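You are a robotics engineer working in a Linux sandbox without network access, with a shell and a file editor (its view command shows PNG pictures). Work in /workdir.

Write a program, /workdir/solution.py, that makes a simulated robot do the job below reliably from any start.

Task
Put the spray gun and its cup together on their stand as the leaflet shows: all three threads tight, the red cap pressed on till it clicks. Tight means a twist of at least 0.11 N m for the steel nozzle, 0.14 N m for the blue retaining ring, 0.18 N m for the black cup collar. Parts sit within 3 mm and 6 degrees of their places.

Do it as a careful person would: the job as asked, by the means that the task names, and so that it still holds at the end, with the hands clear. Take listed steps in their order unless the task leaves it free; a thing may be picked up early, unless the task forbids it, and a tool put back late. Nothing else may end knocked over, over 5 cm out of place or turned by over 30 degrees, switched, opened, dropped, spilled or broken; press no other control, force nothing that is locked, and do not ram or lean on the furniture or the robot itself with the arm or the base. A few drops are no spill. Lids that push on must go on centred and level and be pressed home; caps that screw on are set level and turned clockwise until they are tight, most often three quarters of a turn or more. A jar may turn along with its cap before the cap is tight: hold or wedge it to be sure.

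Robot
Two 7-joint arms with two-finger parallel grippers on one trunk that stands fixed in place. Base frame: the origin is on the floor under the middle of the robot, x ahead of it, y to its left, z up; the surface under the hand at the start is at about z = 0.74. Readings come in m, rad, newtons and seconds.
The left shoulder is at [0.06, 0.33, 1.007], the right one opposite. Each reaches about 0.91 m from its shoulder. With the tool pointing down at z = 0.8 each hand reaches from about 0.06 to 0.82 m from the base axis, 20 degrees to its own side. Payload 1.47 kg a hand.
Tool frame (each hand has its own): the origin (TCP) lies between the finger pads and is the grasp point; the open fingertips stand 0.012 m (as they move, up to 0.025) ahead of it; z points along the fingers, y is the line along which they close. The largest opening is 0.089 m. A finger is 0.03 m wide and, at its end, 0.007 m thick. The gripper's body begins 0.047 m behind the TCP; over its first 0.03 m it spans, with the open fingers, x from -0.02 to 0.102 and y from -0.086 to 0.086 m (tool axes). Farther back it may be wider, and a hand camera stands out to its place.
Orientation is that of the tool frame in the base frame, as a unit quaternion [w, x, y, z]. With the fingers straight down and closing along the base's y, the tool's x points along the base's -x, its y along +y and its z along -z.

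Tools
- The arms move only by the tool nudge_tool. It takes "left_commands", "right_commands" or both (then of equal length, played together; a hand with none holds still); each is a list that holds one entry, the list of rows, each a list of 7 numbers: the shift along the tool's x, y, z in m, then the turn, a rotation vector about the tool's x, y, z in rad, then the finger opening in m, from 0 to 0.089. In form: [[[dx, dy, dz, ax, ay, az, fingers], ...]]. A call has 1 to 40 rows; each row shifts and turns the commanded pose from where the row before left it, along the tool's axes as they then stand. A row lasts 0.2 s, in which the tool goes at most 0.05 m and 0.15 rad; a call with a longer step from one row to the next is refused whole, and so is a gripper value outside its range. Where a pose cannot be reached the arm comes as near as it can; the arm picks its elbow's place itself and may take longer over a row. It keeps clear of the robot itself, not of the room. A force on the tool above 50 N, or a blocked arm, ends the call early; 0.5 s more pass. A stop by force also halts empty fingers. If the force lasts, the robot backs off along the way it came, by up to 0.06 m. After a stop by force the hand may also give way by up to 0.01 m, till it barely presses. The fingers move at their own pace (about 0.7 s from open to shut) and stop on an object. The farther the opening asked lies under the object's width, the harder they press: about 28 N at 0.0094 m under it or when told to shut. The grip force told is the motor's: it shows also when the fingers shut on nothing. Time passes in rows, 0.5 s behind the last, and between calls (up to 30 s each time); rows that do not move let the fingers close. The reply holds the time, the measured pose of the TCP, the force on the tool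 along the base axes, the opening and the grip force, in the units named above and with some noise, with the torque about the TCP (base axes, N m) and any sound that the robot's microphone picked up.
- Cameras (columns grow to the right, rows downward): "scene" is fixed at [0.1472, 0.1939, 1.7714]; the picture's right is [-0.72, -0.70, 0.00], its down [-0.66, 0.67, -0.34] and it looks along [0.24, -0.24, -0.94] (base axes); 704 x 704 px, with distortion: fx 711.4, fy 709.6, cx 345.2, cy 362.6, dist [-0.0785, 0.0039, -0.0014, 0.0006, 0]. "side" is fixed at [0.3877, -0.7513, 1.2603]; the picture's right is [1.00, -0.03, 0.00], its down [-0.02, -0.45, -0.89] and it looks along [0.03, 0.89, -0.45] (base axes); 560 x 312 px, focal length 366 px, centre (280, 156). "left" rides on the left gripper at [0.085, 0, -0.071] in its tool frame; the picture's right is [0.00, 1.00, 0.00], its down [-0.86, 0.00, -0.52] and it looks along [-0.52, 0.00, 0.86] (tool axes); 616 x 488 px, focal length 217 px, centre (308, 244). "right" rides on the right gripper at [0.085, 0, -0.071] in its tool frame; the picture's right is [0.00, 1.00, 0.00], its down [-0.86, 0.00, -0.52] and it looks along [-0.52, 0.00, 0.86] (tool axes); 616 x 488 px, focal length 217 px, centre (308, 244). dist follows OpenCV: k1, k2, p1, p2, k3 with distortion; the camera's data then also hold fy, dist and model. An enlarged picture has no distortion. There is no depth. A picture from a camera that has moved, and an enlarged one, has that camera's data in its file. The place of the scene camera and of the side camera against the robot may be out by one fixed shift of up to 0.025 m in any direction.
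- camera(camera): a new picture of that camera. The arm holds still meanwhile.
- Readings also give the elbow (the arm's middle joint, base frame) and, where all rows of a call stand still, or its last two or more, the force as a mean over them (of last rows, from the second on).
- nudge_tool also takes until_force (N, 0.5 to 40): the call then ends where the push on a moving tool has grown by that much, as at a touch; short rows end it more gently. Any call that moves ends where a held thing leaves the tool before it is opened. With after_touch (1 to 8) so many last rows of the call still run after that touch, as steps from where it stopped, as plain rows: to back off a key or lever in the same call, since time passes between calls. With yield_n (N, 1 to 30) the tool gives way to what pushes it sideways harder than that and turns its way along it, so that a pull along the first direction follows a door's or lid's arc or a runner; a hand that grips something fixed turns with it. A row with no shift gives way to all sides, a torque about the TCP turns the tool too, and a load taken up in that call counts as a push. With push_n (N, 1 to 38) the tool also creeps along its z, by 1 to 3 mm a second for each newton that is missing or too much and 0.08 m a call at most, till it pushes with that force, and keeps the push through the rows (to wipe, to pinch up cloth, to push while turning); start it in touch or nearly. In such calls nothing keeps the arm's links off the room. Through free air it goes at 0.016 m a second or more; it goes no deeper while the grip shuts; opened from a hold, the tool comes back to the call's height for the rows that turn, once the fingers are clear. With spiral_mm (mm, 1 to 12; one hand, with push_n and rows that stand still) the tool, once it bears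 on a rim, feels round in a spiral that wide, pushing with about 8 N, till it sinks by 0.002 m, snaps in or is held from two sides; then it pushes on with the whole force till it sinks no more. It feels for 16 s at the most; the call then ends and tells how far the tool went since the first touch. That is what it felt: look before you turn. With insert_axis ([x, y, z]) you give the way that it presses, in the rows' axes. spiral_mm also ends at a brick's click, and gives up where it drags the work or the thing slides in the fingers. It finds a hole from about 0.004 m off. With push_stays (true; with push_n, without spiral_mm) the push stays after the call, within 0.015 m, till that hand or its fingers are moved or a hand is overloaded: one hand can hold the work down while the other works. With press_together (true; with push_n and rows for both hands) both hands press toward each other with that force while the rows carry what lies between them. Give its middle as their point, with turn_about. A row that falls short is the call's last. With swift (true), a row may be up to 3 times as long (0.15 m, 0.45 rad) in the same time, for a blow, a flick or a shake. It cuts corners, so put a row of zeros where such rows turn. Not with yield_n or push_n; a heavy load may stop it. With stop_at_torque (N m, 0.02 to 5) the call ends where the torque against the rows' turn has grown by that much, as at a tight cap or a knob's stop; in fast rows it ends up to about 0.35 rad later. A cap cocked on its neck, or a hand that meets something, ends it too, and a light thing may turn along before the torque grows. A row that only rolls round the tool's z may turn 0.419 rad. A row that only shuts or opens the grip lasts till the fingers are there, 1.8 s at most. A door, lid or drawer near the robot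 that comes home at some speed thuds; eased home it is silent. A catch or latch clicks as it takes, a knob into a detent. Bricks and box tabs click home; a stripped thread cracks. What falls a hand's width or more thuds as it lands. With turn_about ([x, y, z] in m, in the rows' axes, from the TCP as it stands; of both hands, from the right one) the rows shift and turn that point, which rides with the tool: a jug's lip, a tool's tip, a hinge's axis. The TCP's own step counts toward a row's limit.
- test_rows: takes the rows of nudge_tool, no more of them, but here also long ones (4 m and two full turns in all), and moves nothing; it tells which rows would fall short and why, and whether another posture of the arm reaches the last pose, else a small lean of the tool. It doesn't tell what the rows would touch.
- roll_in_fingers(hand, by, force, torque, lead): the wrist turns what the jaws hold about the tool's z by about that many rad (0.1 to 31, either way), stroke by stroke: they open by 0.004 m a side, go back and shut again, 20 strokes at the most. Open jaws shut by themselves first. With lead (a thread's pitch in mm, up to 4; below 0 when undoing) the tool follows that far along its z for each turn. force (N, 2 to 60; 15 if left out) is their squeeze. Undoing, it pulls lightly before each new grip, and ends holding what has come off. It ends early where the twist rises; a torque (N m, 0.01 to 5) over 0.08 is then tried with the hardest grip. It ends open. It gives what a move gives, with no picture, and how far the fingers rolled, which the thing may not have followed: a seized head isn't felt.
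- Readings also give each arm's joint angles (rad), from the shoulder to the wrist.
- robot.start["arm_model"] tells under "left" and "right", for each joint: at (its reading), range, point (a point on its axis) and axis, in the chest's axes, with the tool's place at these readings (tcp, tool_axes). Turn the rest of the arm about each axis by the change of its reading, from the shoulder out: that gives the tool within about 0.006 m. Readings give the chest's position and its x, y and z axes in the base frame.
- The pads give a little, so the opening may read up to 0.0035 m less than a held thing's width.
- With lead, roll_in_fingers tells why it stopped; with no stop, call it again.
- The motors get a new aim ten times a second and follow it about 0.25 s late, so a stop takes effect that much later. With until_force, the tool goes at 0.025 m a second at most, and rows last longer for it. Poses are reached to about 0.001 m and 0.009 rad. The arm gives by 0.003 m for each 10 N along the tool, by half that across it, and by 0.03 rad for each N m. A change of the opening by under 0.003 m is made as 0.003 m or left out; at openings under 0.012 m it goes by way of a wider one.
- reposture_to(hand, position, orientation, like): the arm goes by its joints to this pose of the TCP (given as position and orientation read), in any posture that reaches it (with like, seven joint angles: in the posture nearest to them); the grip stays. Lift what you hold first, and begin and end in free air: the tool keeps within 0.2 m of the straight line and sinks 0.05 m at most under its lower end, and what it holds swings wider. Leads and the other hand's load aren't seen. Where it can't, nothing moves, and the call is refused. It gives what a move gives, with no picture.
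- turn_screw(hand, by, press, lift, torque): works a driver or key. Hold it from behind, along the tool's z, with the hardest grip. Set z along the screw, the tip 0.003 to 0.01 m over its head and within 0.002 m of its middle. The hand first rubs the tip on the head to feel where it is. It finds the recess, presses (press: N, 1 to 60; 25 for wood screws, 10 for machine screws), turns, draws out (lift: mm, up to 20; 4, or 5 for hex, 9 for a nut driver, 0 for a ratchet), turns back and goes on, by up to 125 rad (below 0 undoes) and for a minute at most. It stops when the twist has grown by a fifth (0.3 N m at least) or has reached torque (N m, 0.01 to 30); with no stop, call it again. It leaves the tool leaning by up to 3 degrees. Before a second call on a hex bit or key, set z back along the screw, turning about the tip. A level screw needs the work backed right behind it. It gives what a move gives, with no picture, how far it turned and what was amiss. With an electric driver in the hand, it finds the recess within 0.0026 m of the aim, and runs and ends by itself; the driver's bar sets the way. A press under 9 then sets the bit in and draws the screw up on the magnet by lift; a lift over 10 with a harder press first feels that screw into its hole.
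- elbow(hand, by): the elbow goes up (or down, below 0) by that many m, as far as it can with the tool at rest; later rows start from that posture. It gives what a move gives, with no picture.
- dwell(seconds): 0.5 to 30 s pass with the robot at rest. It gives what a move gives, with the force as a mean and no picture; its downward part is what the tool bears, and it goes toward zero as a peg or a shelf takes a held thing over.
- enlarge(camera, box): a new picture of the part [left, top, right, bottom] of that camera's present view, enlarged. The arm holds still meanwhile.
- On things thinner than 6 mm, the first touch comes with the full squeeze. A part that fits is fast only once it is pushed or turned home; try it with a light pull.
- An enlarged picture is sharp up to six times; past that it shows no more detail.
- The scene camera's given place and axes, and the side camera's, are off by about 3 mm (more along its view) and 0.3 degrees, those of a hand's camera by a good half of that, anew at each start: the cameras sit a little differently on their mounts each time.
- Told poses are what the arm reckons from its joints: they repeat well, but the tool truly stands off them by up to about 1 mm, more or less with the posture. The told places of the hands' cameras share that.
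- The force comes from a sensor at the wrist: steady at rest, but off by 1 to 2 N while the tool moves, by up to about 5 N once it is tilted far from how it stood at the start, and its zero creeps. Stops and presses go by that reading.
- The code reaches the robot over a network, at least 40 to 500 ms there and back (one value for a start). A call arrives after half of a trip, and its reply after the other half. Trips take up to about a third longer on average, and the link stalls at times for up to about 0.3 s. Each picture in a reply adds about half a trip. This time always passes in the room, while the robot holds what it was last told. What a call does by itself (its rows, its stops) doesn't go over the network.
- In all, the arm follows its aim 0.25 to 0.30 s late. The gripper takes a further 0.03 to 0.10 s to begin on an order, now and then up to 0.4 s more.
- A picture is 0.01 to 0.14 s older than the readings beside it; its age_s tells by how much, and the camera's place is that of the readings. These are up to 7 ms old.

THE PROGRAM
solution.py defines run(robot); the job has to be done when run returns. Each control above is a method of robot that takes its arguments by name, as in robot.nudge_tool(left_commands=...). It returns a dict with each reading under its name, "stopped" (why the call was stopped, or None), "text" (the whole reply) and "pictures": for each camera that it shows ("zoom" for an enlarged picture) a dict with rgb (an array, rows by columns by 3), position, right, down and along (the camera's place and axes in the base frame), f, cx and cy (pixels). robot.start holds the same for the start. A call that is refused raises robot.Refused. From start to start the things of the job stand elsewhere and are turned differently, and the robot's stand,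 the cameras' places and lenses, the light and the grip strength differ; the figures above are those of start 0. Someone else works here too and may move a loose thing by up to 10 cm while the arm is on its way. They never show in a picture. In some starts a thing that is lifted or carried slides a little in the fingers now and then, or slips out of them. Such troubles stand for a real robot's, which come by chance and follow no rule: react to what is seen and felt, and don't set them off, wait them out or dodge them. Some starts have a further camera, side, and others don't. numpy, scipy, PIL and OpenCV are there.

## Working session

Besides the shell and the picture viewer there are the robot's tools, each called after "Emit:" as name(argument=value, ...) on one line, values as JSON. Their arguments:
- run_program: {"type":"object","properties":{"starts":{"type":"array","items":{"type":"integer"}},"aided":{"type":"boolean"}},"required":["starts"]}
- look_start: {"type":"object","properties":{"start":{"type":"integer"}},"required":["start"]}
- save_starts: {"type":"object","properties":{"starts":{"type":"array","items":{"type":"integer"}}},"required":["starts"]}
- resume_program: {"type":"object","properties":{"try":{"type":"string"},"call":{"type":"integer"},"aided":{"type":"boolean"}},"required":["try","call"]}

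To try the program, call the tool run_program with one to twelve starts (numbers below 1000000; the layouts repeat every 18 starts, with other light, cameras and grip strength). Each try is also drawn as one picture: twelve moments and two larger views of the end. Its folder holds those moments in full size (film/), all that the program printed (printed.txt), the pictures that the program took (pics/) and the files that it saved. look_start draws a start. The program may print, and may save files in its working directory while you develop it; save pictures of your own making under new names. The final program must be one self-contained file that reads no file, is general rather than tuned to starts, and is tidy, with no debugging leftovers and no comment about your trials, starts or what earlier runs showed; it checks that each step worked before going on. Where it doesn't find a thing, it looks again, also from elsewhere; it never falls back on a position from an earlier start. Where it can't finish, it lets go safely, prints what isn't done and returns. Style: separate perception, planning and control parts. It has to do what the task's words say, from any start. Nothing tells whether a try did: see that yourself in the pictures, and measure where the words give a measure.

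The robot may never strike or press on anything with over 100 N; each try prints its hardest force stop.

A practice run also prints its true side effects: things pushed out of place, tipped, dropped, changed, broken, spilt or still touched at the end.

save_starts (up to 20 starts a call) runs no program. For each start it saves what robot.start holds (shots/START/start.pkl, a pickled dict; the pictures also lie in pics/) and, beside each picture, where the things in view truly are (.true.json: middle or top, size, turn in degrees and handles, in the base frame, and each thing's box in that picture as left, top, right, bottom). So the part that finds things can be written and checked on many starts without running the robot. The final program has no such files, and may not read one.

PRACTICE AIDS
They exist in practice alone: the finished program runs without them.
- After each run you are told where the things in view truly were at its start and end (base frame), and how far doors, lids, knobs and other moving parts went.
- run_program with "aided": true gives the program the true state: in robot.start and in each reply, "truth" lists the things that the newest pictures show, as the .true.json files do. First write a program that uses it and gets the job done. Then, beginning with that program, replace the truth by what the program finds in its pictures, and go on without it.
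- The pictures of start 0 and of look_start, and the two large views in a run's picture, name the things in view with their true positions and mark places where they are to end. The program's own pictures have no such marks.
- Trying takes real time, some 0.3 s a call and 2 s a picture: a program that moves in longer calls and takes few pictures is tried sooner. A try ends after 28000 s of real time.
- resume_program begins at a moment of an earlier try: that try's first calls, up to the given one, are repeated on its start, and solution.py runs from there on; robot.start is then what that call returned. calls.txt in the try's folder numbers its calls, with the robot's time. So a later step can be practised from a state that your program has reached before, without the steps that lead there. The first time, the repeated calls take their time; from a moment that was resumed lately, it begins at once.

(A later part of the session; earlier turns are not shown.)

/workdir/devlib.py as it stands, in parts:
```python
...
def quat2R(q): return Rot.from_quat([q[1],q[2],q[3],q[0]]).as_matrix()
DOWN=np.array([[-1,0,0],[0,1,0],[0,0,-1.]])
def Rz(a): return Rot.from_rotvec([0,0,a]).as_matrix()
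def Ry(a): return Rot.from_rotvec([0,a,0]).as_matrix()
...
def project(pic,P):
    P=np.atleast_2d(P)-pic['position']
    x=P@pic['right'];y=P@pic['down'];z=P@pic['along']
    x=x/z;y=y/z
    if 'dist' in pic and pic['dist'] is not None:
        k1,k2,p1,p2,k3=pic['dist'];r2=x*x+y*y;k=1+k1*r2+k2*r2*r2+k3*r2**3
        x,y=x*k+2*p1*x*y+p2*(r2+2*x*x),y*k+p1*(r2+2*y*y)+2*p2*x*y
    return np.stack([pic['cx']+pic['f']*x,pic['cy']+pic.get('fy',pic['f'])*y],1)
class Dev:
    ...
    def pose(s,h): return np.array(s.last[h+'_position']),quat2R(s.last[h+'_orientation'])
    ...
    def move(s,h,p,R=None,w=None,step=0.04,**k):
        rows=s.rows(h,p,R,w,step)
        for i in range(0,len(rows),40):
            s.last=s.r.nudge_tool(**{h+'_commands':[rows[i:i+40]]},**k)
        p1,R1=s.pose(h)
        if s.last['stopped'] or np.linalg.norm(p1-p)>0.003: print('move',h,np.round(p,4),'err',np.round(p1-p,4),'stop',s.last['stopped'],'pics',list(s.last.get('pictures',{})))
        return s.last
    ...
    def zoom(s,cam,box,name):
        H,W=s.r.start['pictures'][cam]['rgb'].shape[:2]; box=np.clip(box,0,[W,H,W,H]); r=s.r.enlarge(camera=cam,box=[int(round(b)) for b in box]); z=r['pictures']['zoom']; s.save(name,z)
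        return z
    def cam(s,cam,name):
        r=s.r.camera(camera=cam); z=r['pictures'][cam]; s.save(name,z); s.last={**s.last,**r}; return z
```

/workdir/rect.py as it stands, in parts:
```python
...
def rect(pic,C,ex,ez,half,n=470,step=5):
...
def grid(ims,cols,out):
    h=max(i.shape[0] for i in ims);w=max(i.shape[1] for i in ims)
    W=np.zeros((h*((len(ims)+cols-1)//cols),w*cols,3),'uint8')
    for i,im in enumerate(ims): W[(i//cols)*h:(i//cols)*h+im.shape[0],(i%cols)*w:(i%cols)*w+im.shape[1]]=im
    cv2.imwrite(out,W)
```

View /workdir/pics/a.png

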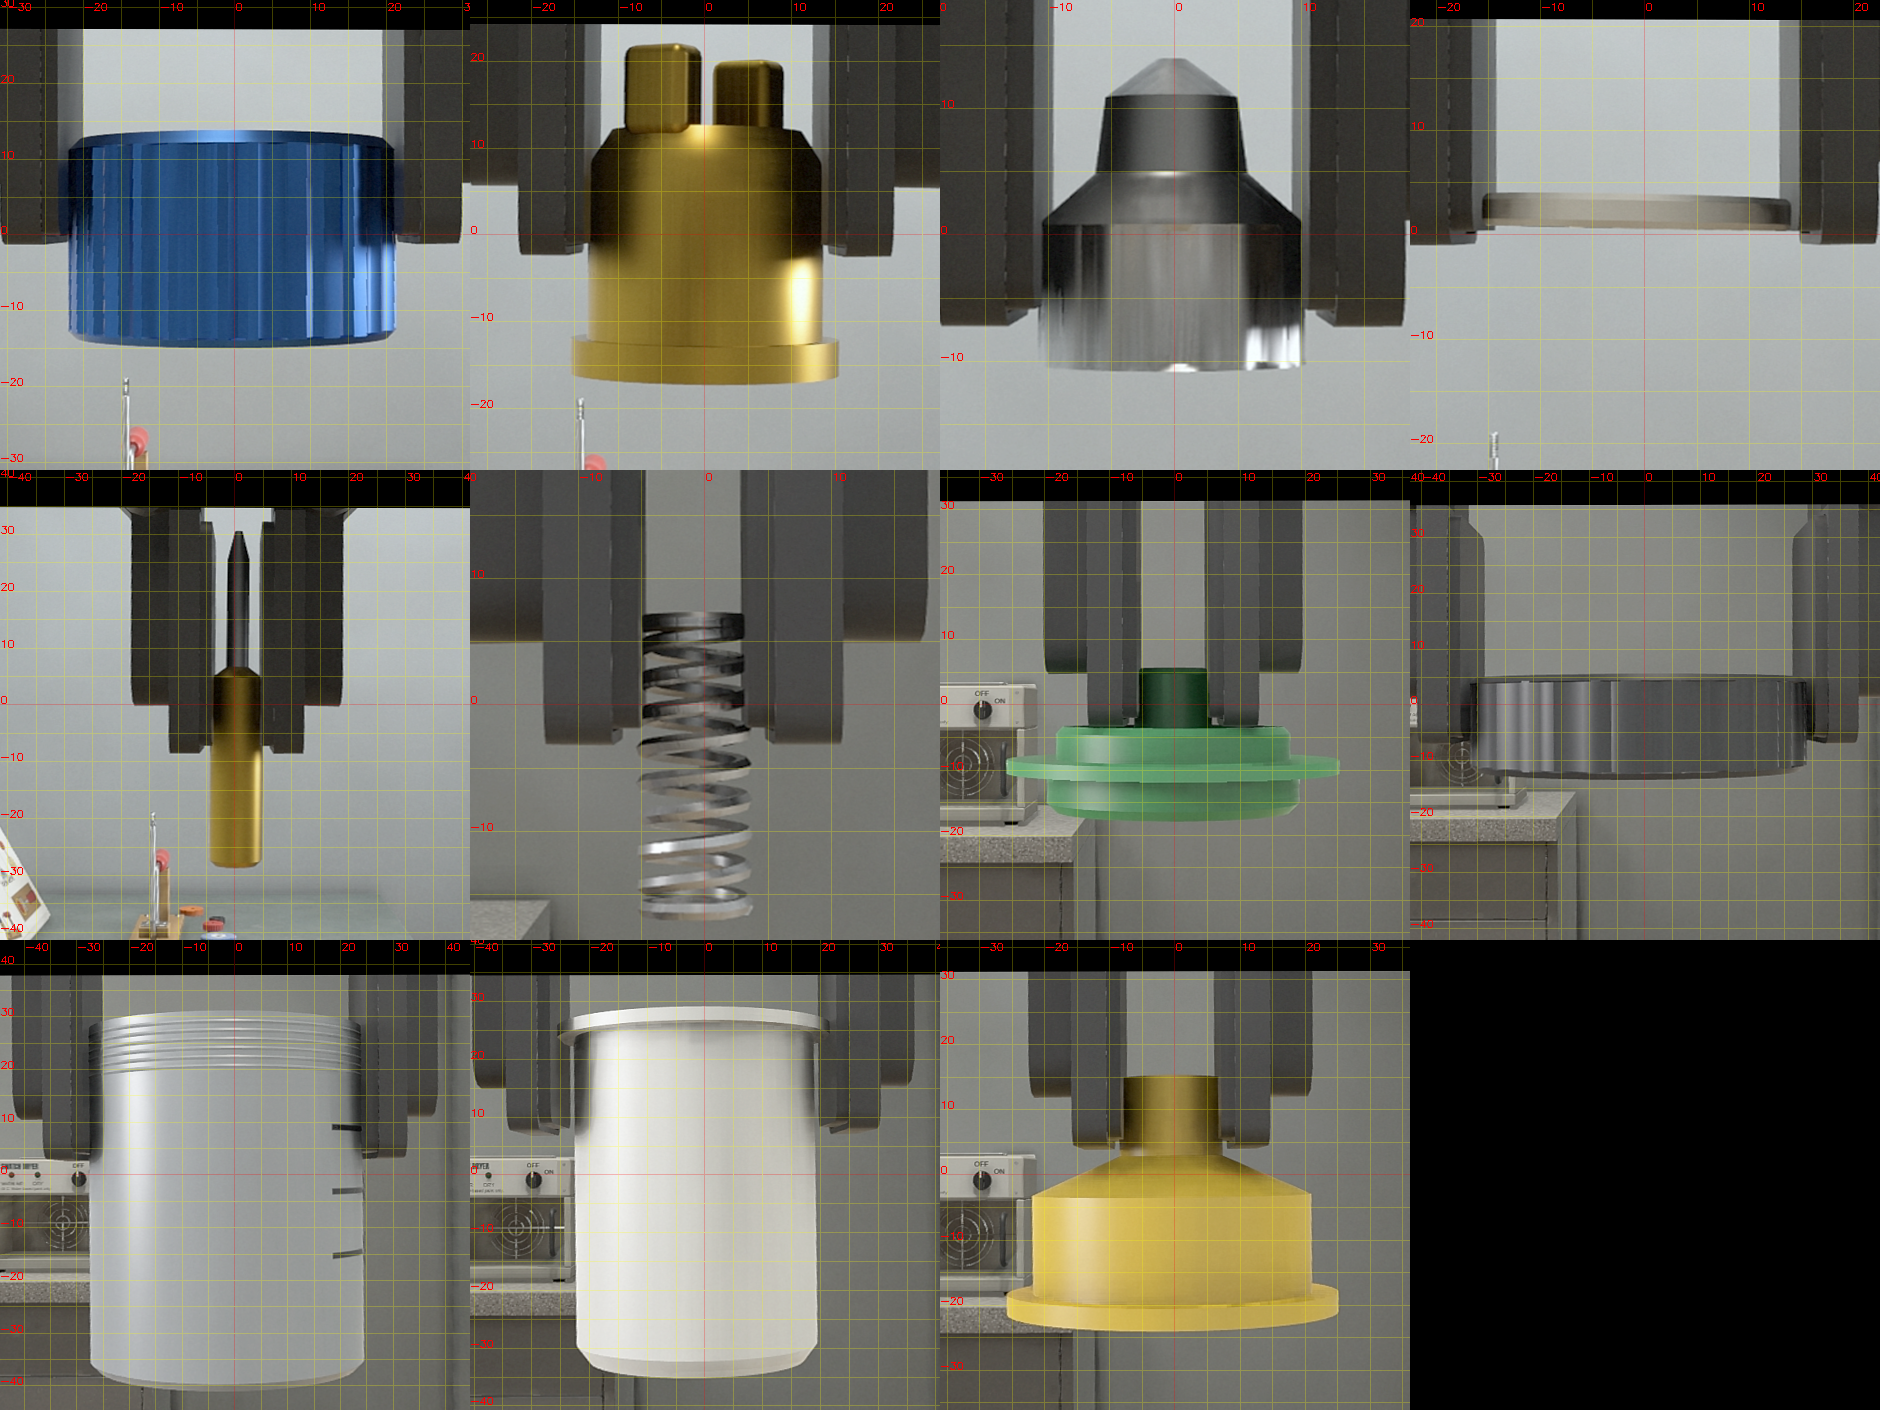

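View /workdir/pics/b.png

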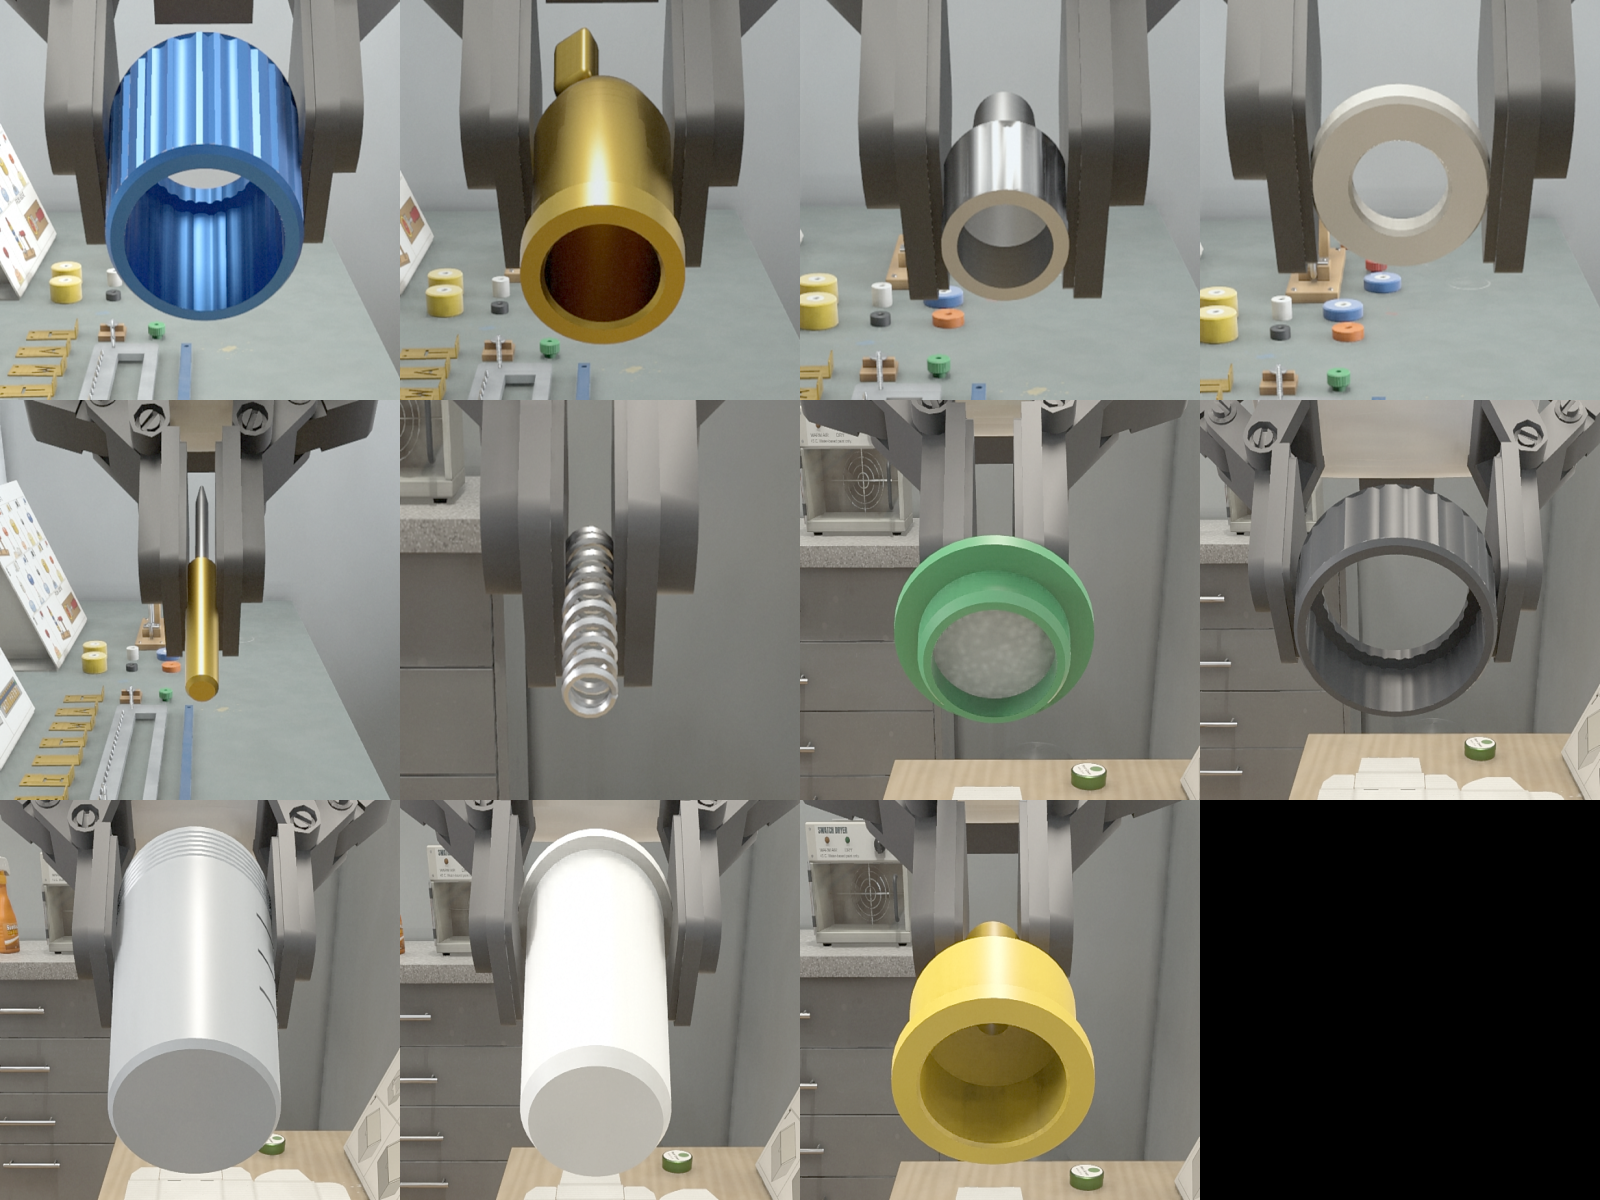

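```bash
cd /workdir
cat > ex2.py <<'E'
def tip(w): return 0.012+np.sqrt(0.055**2-(w/2-0.0089)**2)-0.04204
def zoom_at(d,cam,ref,P,half,name):
    uv=project(ref,P)[0]; dist=(np.array(P)-ref['position'])@ref['along']; h=max(ref['f']*half/dist,30)
    return d.zoom(cam,[uv[0]-h,uv[1]-h,uv[0]+h,uv[1]+h],name)
def run(robot):
    d=Dev(robot)
    T={t['name']:t for t in robot.start['truth']}
    G=np.array([0.619,-0.043,0.887]);S=np.array([0.621,0.061,0.755])
    d.move('left',[0.42,0.35,1.1],DOWN)
    h='right'
    R=Ry(-1.05)@DOWN
    d.move(h,[0.50,-0.043,1.0],R)
    d.move(h,[0.53,-0.043,0.915],R)
    ref=d.cam(h,'g0'); zoom_at(d,h,ref,G-[0,0,0.015],0.03,'gun_side'); zoom_at(d,h,ref,G-[0,0.03,0.07],0.15,'gun_all');zoom_at(d,h,ref,S,0.045,'seat_side')
    d.move(h,[0.53,-0.043,1.0],R)
    for i,(a,dx) in enumerate([(0,0),(0,0.06),(1.57,0),(3.14,0)]):
        R=DOWN@Rz(a)
        d.move(h,G+[0,0,0.06]-R[:,0]*dx,R)
        ref=d.cam(h,'g%d'%(i+1)); zoom_at(d,h,ref,G,0.03,'gun_top%d'%i);zoom_at(d,h,ref,S,0.045,'seat_top%d'%i)
    d.move(h,G+[0,0,0.06],DOWN@Rz(1.57))
    d.move(h,G+[0,0,0.06],DOWN)
    p,R=d.pose(h)
    def show(tag,r): print(tag,np.round((np.array(r[h+'_position'])-p)*1000,1),np.round(Rot.from_matrix(quat2R(r[h+'_orientation'])@R.T).as_rotvec()*1000),r[h+'_contact_force'],r['clock'],r[h+'_joint angles'])
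    for k in range(3): show('dwell',robot.dwell(seconds=0.5))
    for st in [(1,0,0)]*3+[(-0.3,0,0)]*5+[(0,0.3,0)]*4+[(0,-20,0),(0,20,0),(0,0,-20),(0,0,20),(0,0,0),(0,0,0),(0,0,-0.3),(0,0,-0.3),(0,0,-0.3)]:
        s=np.array(st)/1000; p=p+R@s
        show(str(st),robot.nudge_tool(right_commands=[[[*s,0,0,0,0.0887]]]))
        if max(map(abs,st))>5: show('  dwell',robot.dwell(seconds=0.5))
    d.last=robot.dwell(seconds=0.5)
    for name,t in T.items():
        c=np.array(t['centre'])
        if name=='parts block': continue
        h='right' if c[1]<0.1 else 'left'
        if h=='left': d.move('right',[0.42,-0.35,1.1],DOWN)
        else: d.move('left',[0.42,0.35,1.1],DOWN)
        d.move(h,[c[0]+0.03,c[1],0.94],DOWN)
        ref=d.cam(h,'tmp'); zoom_at(d,h,ref,c,max(t['size'])*0.7+0.005,'top_'+name.split()[-1]+name[:2])
E
cat devlib.py ex2.py > solution.py
```

```text
(no output)
```

Emit:
run_program(starts=[3], aided=true)

```text
start 3: the program ran to its end; ended at 121 s after 107 calls; force stops 0; side effects: none; picture: runs/006_start3/film.png
truly, at the start (base frame, m): needle spring middle [0.671, 0.305, 0.752], turned 84.0 degrees; paint needle middle [0.518, -0.023, 0.775], turned -98.0 degrees; white gasket middle [0.51, -0.078, 0.757], turned -98.0 degrees; black baffle ring middle [0.503, -0.174, 0.744], turned 18.0 degrees; brass air cap middle [0.72, -0.053, 0.758], turned -163.0 degrees; grey outer cup middle [0.651, 0.17, 0.772], turned -124.0 degrees; white cup liner middle [0.497, 0.205, 0.769], turned 62.0 degrees; green strainer middle [0.75, 0.25, 0.751], turned -132.0 degrees; yellow cup lid middle [0.426, -0.02, 0.758], turned -142.0 degrees; steel nozzle middle [0.718, -0.265, 0.752], turned -60.0 degrees; blue retaining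 ring middle [0.759, -0.168, 0.753], turned -16.0 degrees; black cup collar middle [0.734, 0.052, 0.748], turned -77.0 degrees; red spout cap middle [0.66, -0.248, 0.748], turned 77.0 degrees; parts block middle [0.518, -0.028, 0.748], turned -98.0 degrees
truly, at the end (base frame, m): needle spring middle [0.671, 0.305, 0.752], turned 84.0 degrees; paint needle middle [0.518, -0.023, 0.775], turned -98.0 degrees; white gasket middle [0.51, -0.078, 0.757], turned -98.0 degrees; black baffle ring middle [0.503, -0.174, 0.744], turned 18.0 degrees; brass air cap middle [0.72, -0.053, 0.758], turned -163.0 degrees; grey outer cup middle [0.651, 0.17, 0.772], turned -124.0 degrees; white cup liner middle [0.497, 0.205, 0.769], turned 62.0 degrees; green strainer middle [0.75, 0.25, 0.751], turned -132.0 degrees; yellow cup lid middle [0.426, -0.02, 0.758], turned -142.0 degrees; steel nozzle middle [0.718, -0.265, 0.752], turned -60.0 degrees; blue retaining ring middle [0.759, -0.168, 0.753], turned -16.0 degrees; black cup collar middle [0.734, 0.052, 0.748], turned -77.0 degrees; red spout cap middle [0.66, -0.248, 0.748], turned 77.0 degrees; spray gun leaflet middle [0.917, -0.122, 0.873], turned -86.0 degrees; parts block middle [0.518, -0.028, 0.748], turned -98.0 degrees; steel washer middle [0.69, -0.572, 0.757], turned 90.0 degrees
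truly, parts that move: white mailer right inner wall turns from 90 (shut) to 0 (open) degrees: 0 at the start, 0 to 0 on the way, 0 at the end; white mailer right front ear turns from 90 (shut) to 0 (open) degrees: -0 at the start, -0 to -0 on the way, -0 at the end; white mailer right wall top turns from 90 (shut) to 0 (open) degrees: 0 at the start, 0 to 0 on the way, 0 at the end; white mailer right lid wing turns from 90 (shut) to 0 (open) degrees: 0 at the start, 0 to 0 on the way, 0 at the end; white mailer right back ear turns from 90 (shut) to 0 (open) degrees: 0 at the start, 0 to 0 on the way, 0 at the end
 [ 2.  0. -2.] [-0.2, -0.3, 0.1] 40.1 [0.541, 0.564, -0.096, 1.326, 0.056, 1.255, -2.698]
(-0.3, 0, 0) [-0.4  0.8 -0. ] [-0.  0. -2.] [0.0, -0.3, 0.2] 41.0 [0.543, 0.567, -0.094, 1.321, 0.054, 1.257, -2.697]
(0, 0.3, 0) [-0.3  0.4 -0. ] [ 2.  0. -2.] [-0.1, -0.3, 0.2] 42.0 [0.543, 0.567, -0.094, 1.321, 0.054, 1.257, -2.697]
(0, 0.3, 0) [-0.3  0.1 -0. ] [-0.  0. -2.] [0.0, -0.4, 0.3] 43.0 [0.543, 0.567, -0.094, 1.321, 0.054, 1.257, -2.697]
(0, 0.3, 0) [-0.3 -0.2 -0. ] [-0.  0. -4.] [0.0, -0.3, 0.2] 44.0 [0.543, 0.567, -0.094, 1.321, 0.054, 1.257, -2.697]
(0, 0.3, 0) [-0.1  0.4 -0. ] [-0.  0. -2.] [-0.1, -0.2, 0.2] 45.0 [0.543, 0.571, -0.094, 1.316, 0.054, 1.258, -2.697]
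(0, -20, 0) [-0.4 -0.1 -0.6] [-0.  0. -4.] [0.4, -0.5, 0.2] 46.1 [0.518, 0.532, -0.098, 1.377, 0.054, 1.236, -2.724]
  dwell [-0.4  0.3 -0.5] [-0.  0. -2.] [0.0, -0.4, 0.2] 47.3 [0.518, 0.534, -0.096, 1.375, 0.054, 1.236, -2.724]
(0, 20, 0) [-0.1  0.1  0.2] [-0.  0. -4.] [0.4, -0.2, 0.4] 48.4 [0.536, 0.569, -0.086, 1.316, 0.051, 1.258, -2.693]
  dwell [-0.1 -0.2  0.2] [ 2.  0. -4.] [0.3, -0.3, 0.3] 49.6 [0.536, 0.569, -0.086, 1.318, 0.051, 1.258, -2.695]
(0, 0, -20) [0.4 0.  0.8] [ 2. -2. -2.] [-0.3, -0.2, 0.0] 50.7 [0.532, 0.564, -0.082, 1.267, 0.047, 1.312, -2.691]
  dwell [ 0.2 -0.1  0.3] [-0.  0. -4.] [-0.3, -0.3, -0.1] 52.0 [0.532, 0.564, -0.082, 1.267, 0.047, 1.312, -2.691]
(0, 0, 20) [ 0.1  0.1 -0. ] [ 2.  0. -2.] [-0.2, -0.2, 0.8] 53.0 [0.531, 0.571, -0.077, 1.314, 0.045, 1.258, -2.691]
  dwell [ 0.  -0.1 -0.4] [ 2.  0. -4.] [-0.4, 0.0, 0.5] 54.2 [0.531, 0.571, -0.077, 1.316, 0.045, 1.258, -2.691]
(0, 0, 0) [ 0.1 -0.1 -0.4] [ 2.  0. -4.] [-0.5, 0.0, 0.5] 55.2 [0.531, 0.571, -0.077, 1.316, 0.045, 1.258, -2.691]
(0, 0, 0) [ 0.1 -0.1 -0.4] [-0.  0. -4.] [-0.4, -0.1, 0.5] 56.1 [0.531, 0.571, -0.077, 1.316, 0.045, 1.258, -2.691]
(0, 0, -0.3) [ 0.  -0.1  0.2] [-0.  0. -4.] [-0.2, -0.2, 0.4] 57.1 [0.531, 0.569, -0.077, 1.314, 0.045, 1.26, -2.691]
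(0, 0, -0.3) [-0.1 -0.1 -0.3] [ 2.  0. -4.] [-0.1, -0.4, 0.4] 58.1 [0.531, 0.569, -0.077, 1.316, 0.045, 1.26, -2.691]
(0, 0, -0.3) [-0.1 -0.1 -0.6] [ 2.  0. -4.] [-0.2, -0.4, 0.4] 59.1 [0.531, 0.569, -0.077, 1.316, 0.045, 1.26, -2.691]
move right [ 0.75  -0.053  0.94 ] err [-0.038  -0.0214  0.0005] stop None pics []
move left [0.78 0.25 0.94] err [-0.0256 -0.0042  0.0002] stop None pics []
move right [ 0.789 -0.168  0.94 ] err [-0.0342 -0.0772  0.0006] stop None pics []
move right [0.764 0.052 0.94 ] err [-0.0103 -0.2857 -0.0007] stop None pics []
```

```bash
cd /workdir; head -12 runs/006_start3/printed.txt | cut -c1-150; python3 - <<'E'
from rect import *
R='runs/006_start3/'
L=lambda n:pickle.load(open(R+n+'.pkl','rb'))
G=np.array([0.619,-0.043,0.887]);S=np.array([0.621,0.061,0.755])
print(L('gun_side')['position'])
ims=[rect(L('gun_side'),G-[0,0,0.015],[0,-1,0],[0,0,1],0.03,600),rect(L('gun_all'),G-[0,0.03,0.07],[0,-1,0],[0,0,1],0.15,600,10),rect(L('seat_side'),S,[0,-1,0],[0,0,1],0.045,600)]
ims+=[cv2.resize(L(n)['rgb'][:,:,::-1],(600,600)) for n in('gun_top0','gun_top1','seat_top1')]
grid(ims,3,'pics/a.png')
import glob
grid([cv2.resize(cv2.imread(f),(300,300),interpolation=cv2.INTER_AREA) for f in sorted(glob.glob(R+'top_*.png'))],5,'pics/b.png')
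E
```

```text
dwell [ 0.  -0.2  0.1] [-0.  0. -4.] [0.2, -0.4, 0.3] 30.6 [0.541, 0.572, -0.096, 1.312, 0.056, 1.26, -2.7]
dwell [ 0.  -0.2  0.1] [-0.  0. -2.] [0.1, -0.5, 0.3] 31.9 [0.541, 0.572, -0.096, 1.312, 0.056, 1.26, -2.7]
dwell [ 0.  -0.2  0.1] [ 2.  0. -4.] [0.2, -0.5, 0.3] 33.1 [0.541, 0.572, -0.096, 1.312, 0.056, 1.26, -2.7]
(1, 0, 0) [-0.1  0.4  0.1] [ 2.  0. -2.] [0.0, -0.5, 0.2] 34.0 [0.541, 0.571, -0.096, 1.316, 0.056, 1.258, -2.698]
(1, 0, 0) [0.1 0.6 0.1] [ 2.  0. -2.] [-0.1, -0.3, -0.1] 35.0 [0.543, 0.567, -0.096, 1.321, 0.056, 1.257, -2.698]
(1, 0, 0) [-0.  -0.1  0.1] [ 2.  0. -2.] [0.0, -0.3, 0.3] 36.0 [0.543, 0.56, -0.096, 1.332, 0.054, 1.253, -2.697]
(-0.3, 0, 0) [-0.3 -0.1 -0. ] [-0.  0. -2.] [0.0, -0.2, 0.2] 37.1 [0.543, 0.562, -0.096, 1.33, 0.054, 1.253, -2.697]
(-0.3, 0, 0) [-0.6 -0.1 -0. ] [-0.  0. -2.] [-0.1, -0.1, 0.3] 38.1 [0.543, 0.562, -0.096, 1.33, 0.054, 1.253, -2.697]
(-0.3, 0, 0) [-0.1 -0.3 -0. ] [ 2.  0. -4.] [-0.3, -0.4, 0.1] 39.1 [0.541, 0.564, -0.096, 1.326, 0.056, 1.255, -2.698]
(-0.3, 0, 0) [-0.4 -0.2 -0. ] [ 2.  0. -2.] [-0.2, -0.3, 0.1] 40.1 [0.541, 0.564, -0.096, 1.326, 0.056, 1.255, -2.698]
(-0.3, 0, 0) [-0.4  0.8 -0. ] [-0.  0. -2.] [0.0, -0.3, 0.2] 41.0 [0.543, 0.567, -0.094, 1.321, 0.054, 1.257, -2.697]
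(0, 0.3, 0) [-0.3  0.4 -0. ] [ 2.  0. -2.] [-0.1, -0.3, 0.2] 42.0 [0.543, 0.567, -0.094, 1.321, 0.054, 1.257, -2.697]
[ 0.4271 -0.0422  0.8754]
```

View /workdir/pics/a.png

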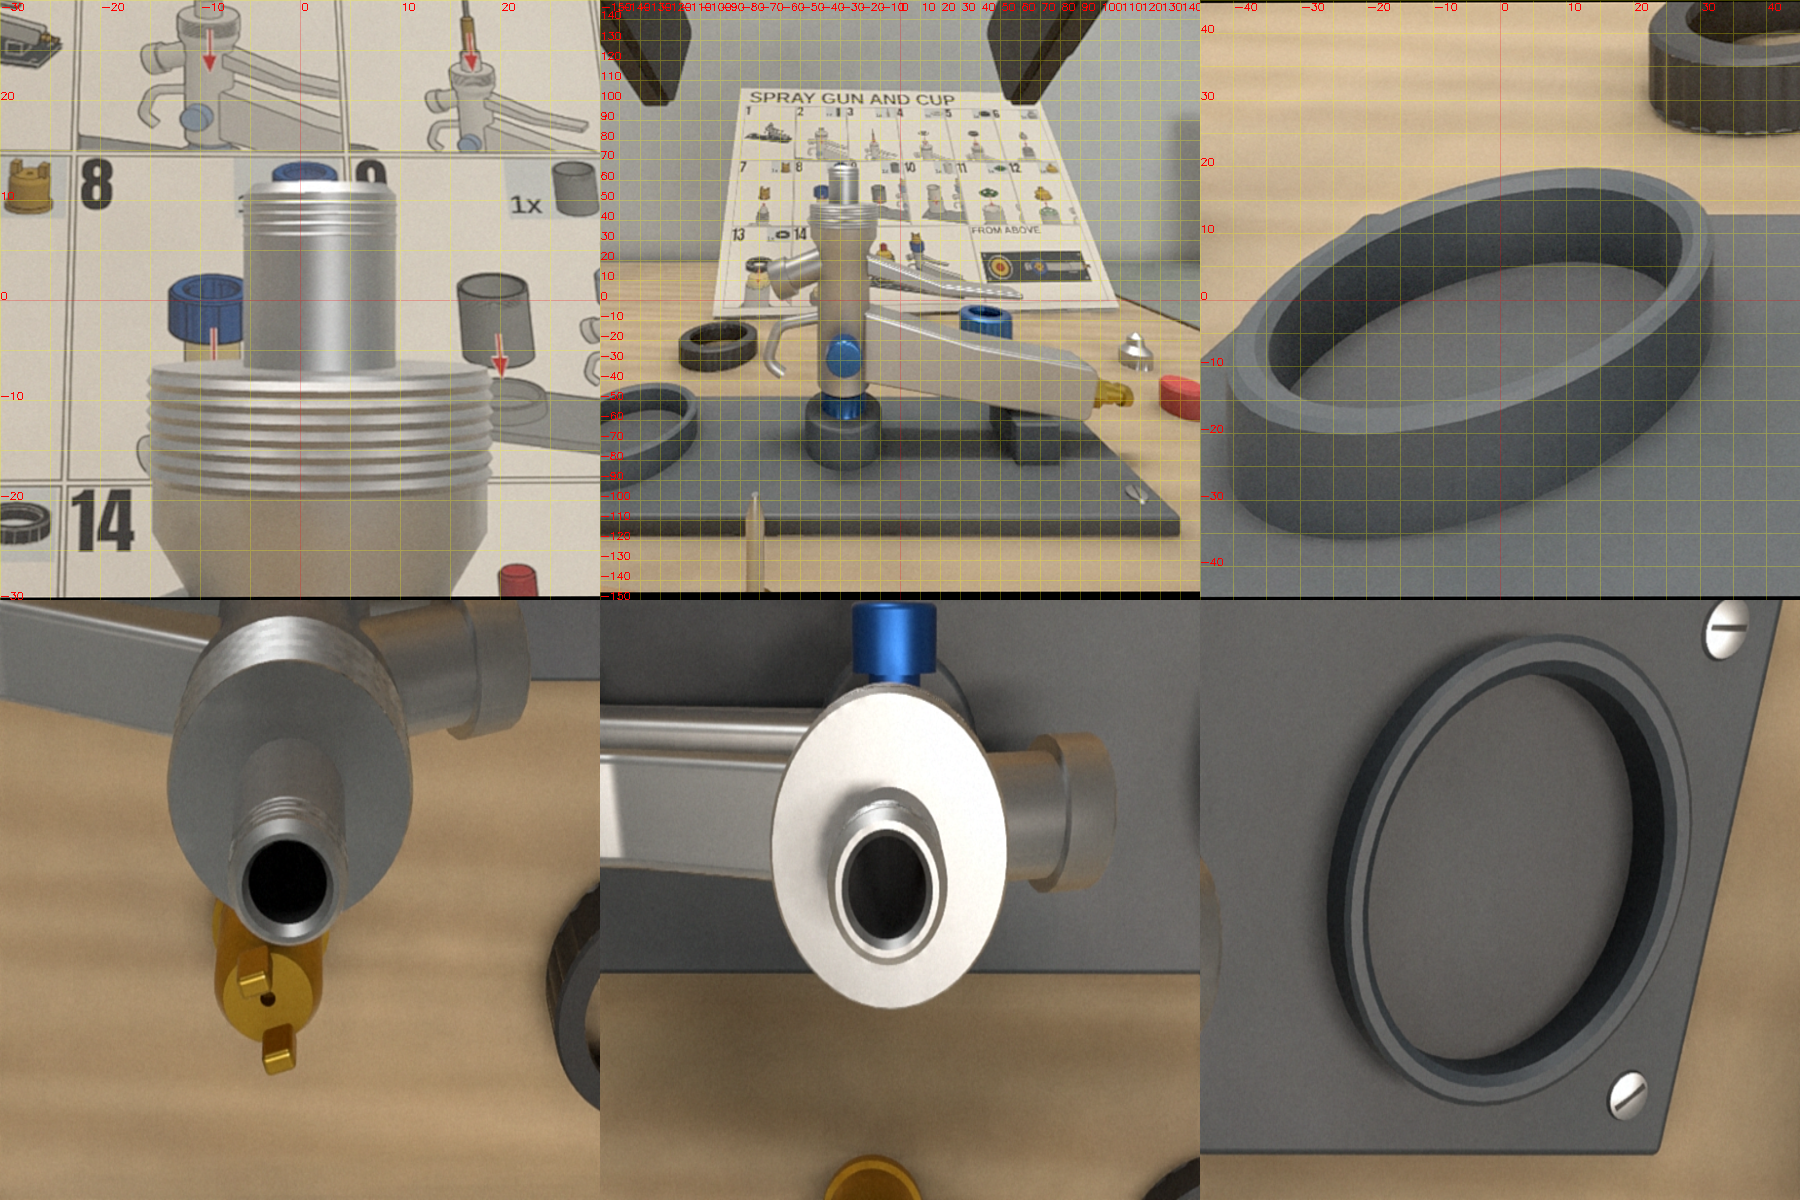

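View /workdir/pics/b.png

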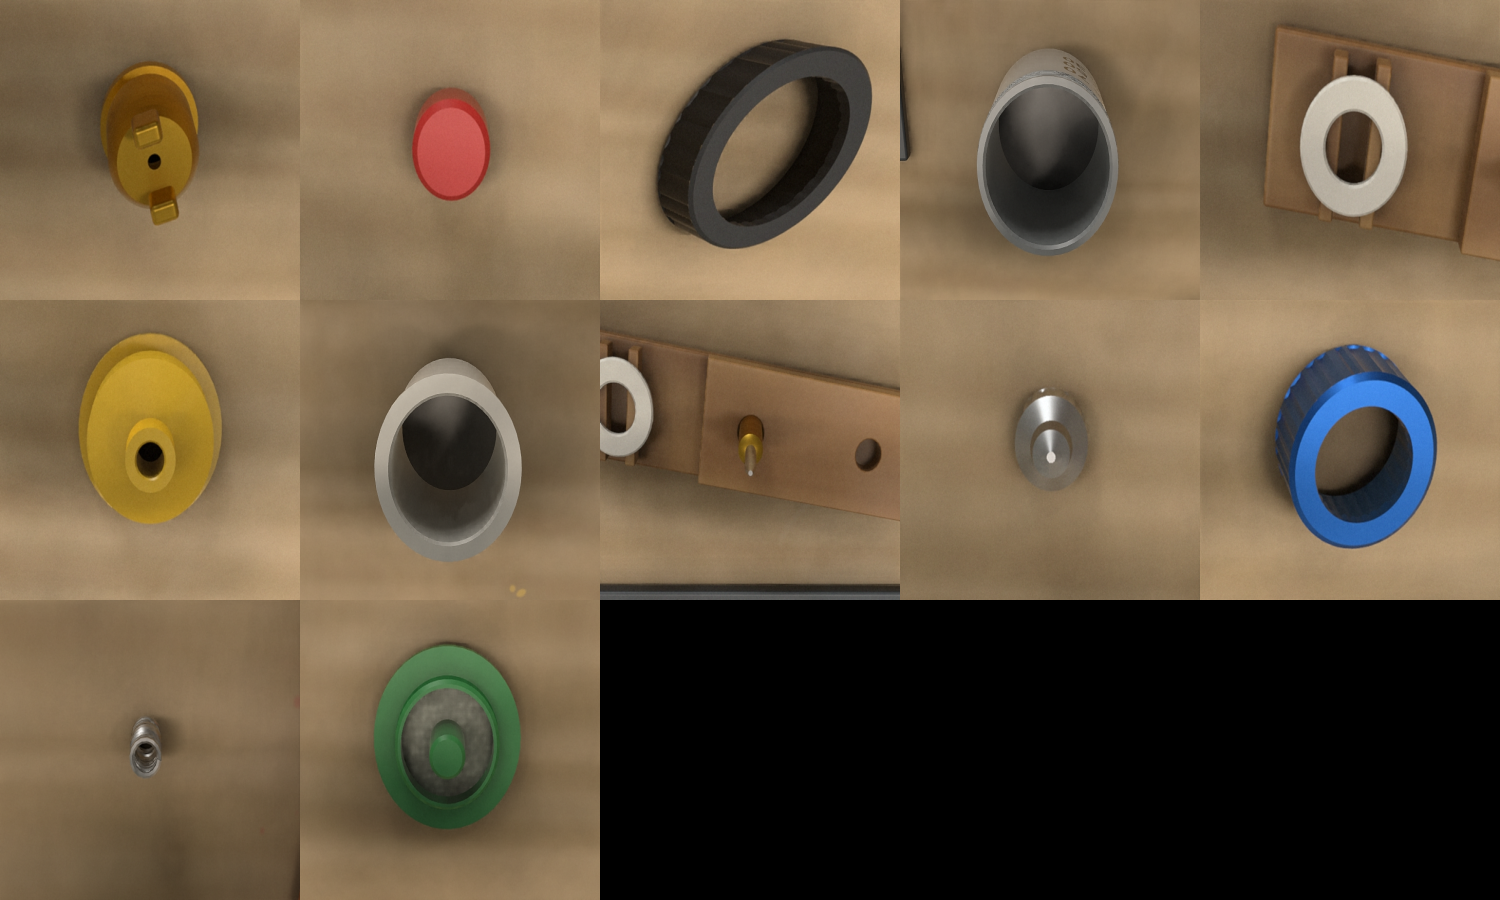

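```bash
cd /workdir
python3 - <<'E'
from rect import *
R='runs/003_start5/'
L=lambda n:pickle.load(open(R+n+'.pkl','rb'))
ims=[rect(L(n),np.array([0.45,-0.03,z+0.05]),[-1,0,0],[0,0,1],hf,620,10) for n,z,hf in(('hand_a89',1.08,0.1),('hand_a30',1.08,0.1),('hand_a0',1.08,0.1),('hand_b',1.08,0.12),('hand_c',1.04,0.14),('hand_d',1.04,0.14))]
grid(ims,3,'pics/a.png')
E
cat > ex3.py <<'E'
def run(robot):
    d=Dev(robot)
    pickle.dump(robot.start.get('truth'),open('truth.pkl','wb'))
    for h,y in(('left',0.22),('right',-0.14)):
        pass
    for h,y in sorted((('left',0.22),('right',-0.14)),key=lambda a:-abs(a[1])):
        d.move(h,[0.49,y,1.15],DOWN)
    for h,y in(('left',0.22),('right',-0.14)):
        ref=d.cam(h,h+'_base')
        u0=60 if h=='left' else 150
        k=0
        for u in (u0,u0+200):
            for v in(0,140):
                d.zoom(h,[u,v,u+205,v+162],f'{h}_t{k}');k+=1
    r=robot.test_rows(right_commands=[[[-0.3,0,0.3,0,0,0,0.08],[0,0,0,0,0,-1.5,0.08]]]);print({k:v for k,v in r.items()})
    r=robot.test_rows(right_commands=[[[-0.1,0,0.3,0,0,0,0.08],[0,0,0,0,0,1.5,0.08]]]);print({k:v for k,v in r.items()})
E
cat devlib.py ex3.py > solution.py
```

```text
(no output)
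```

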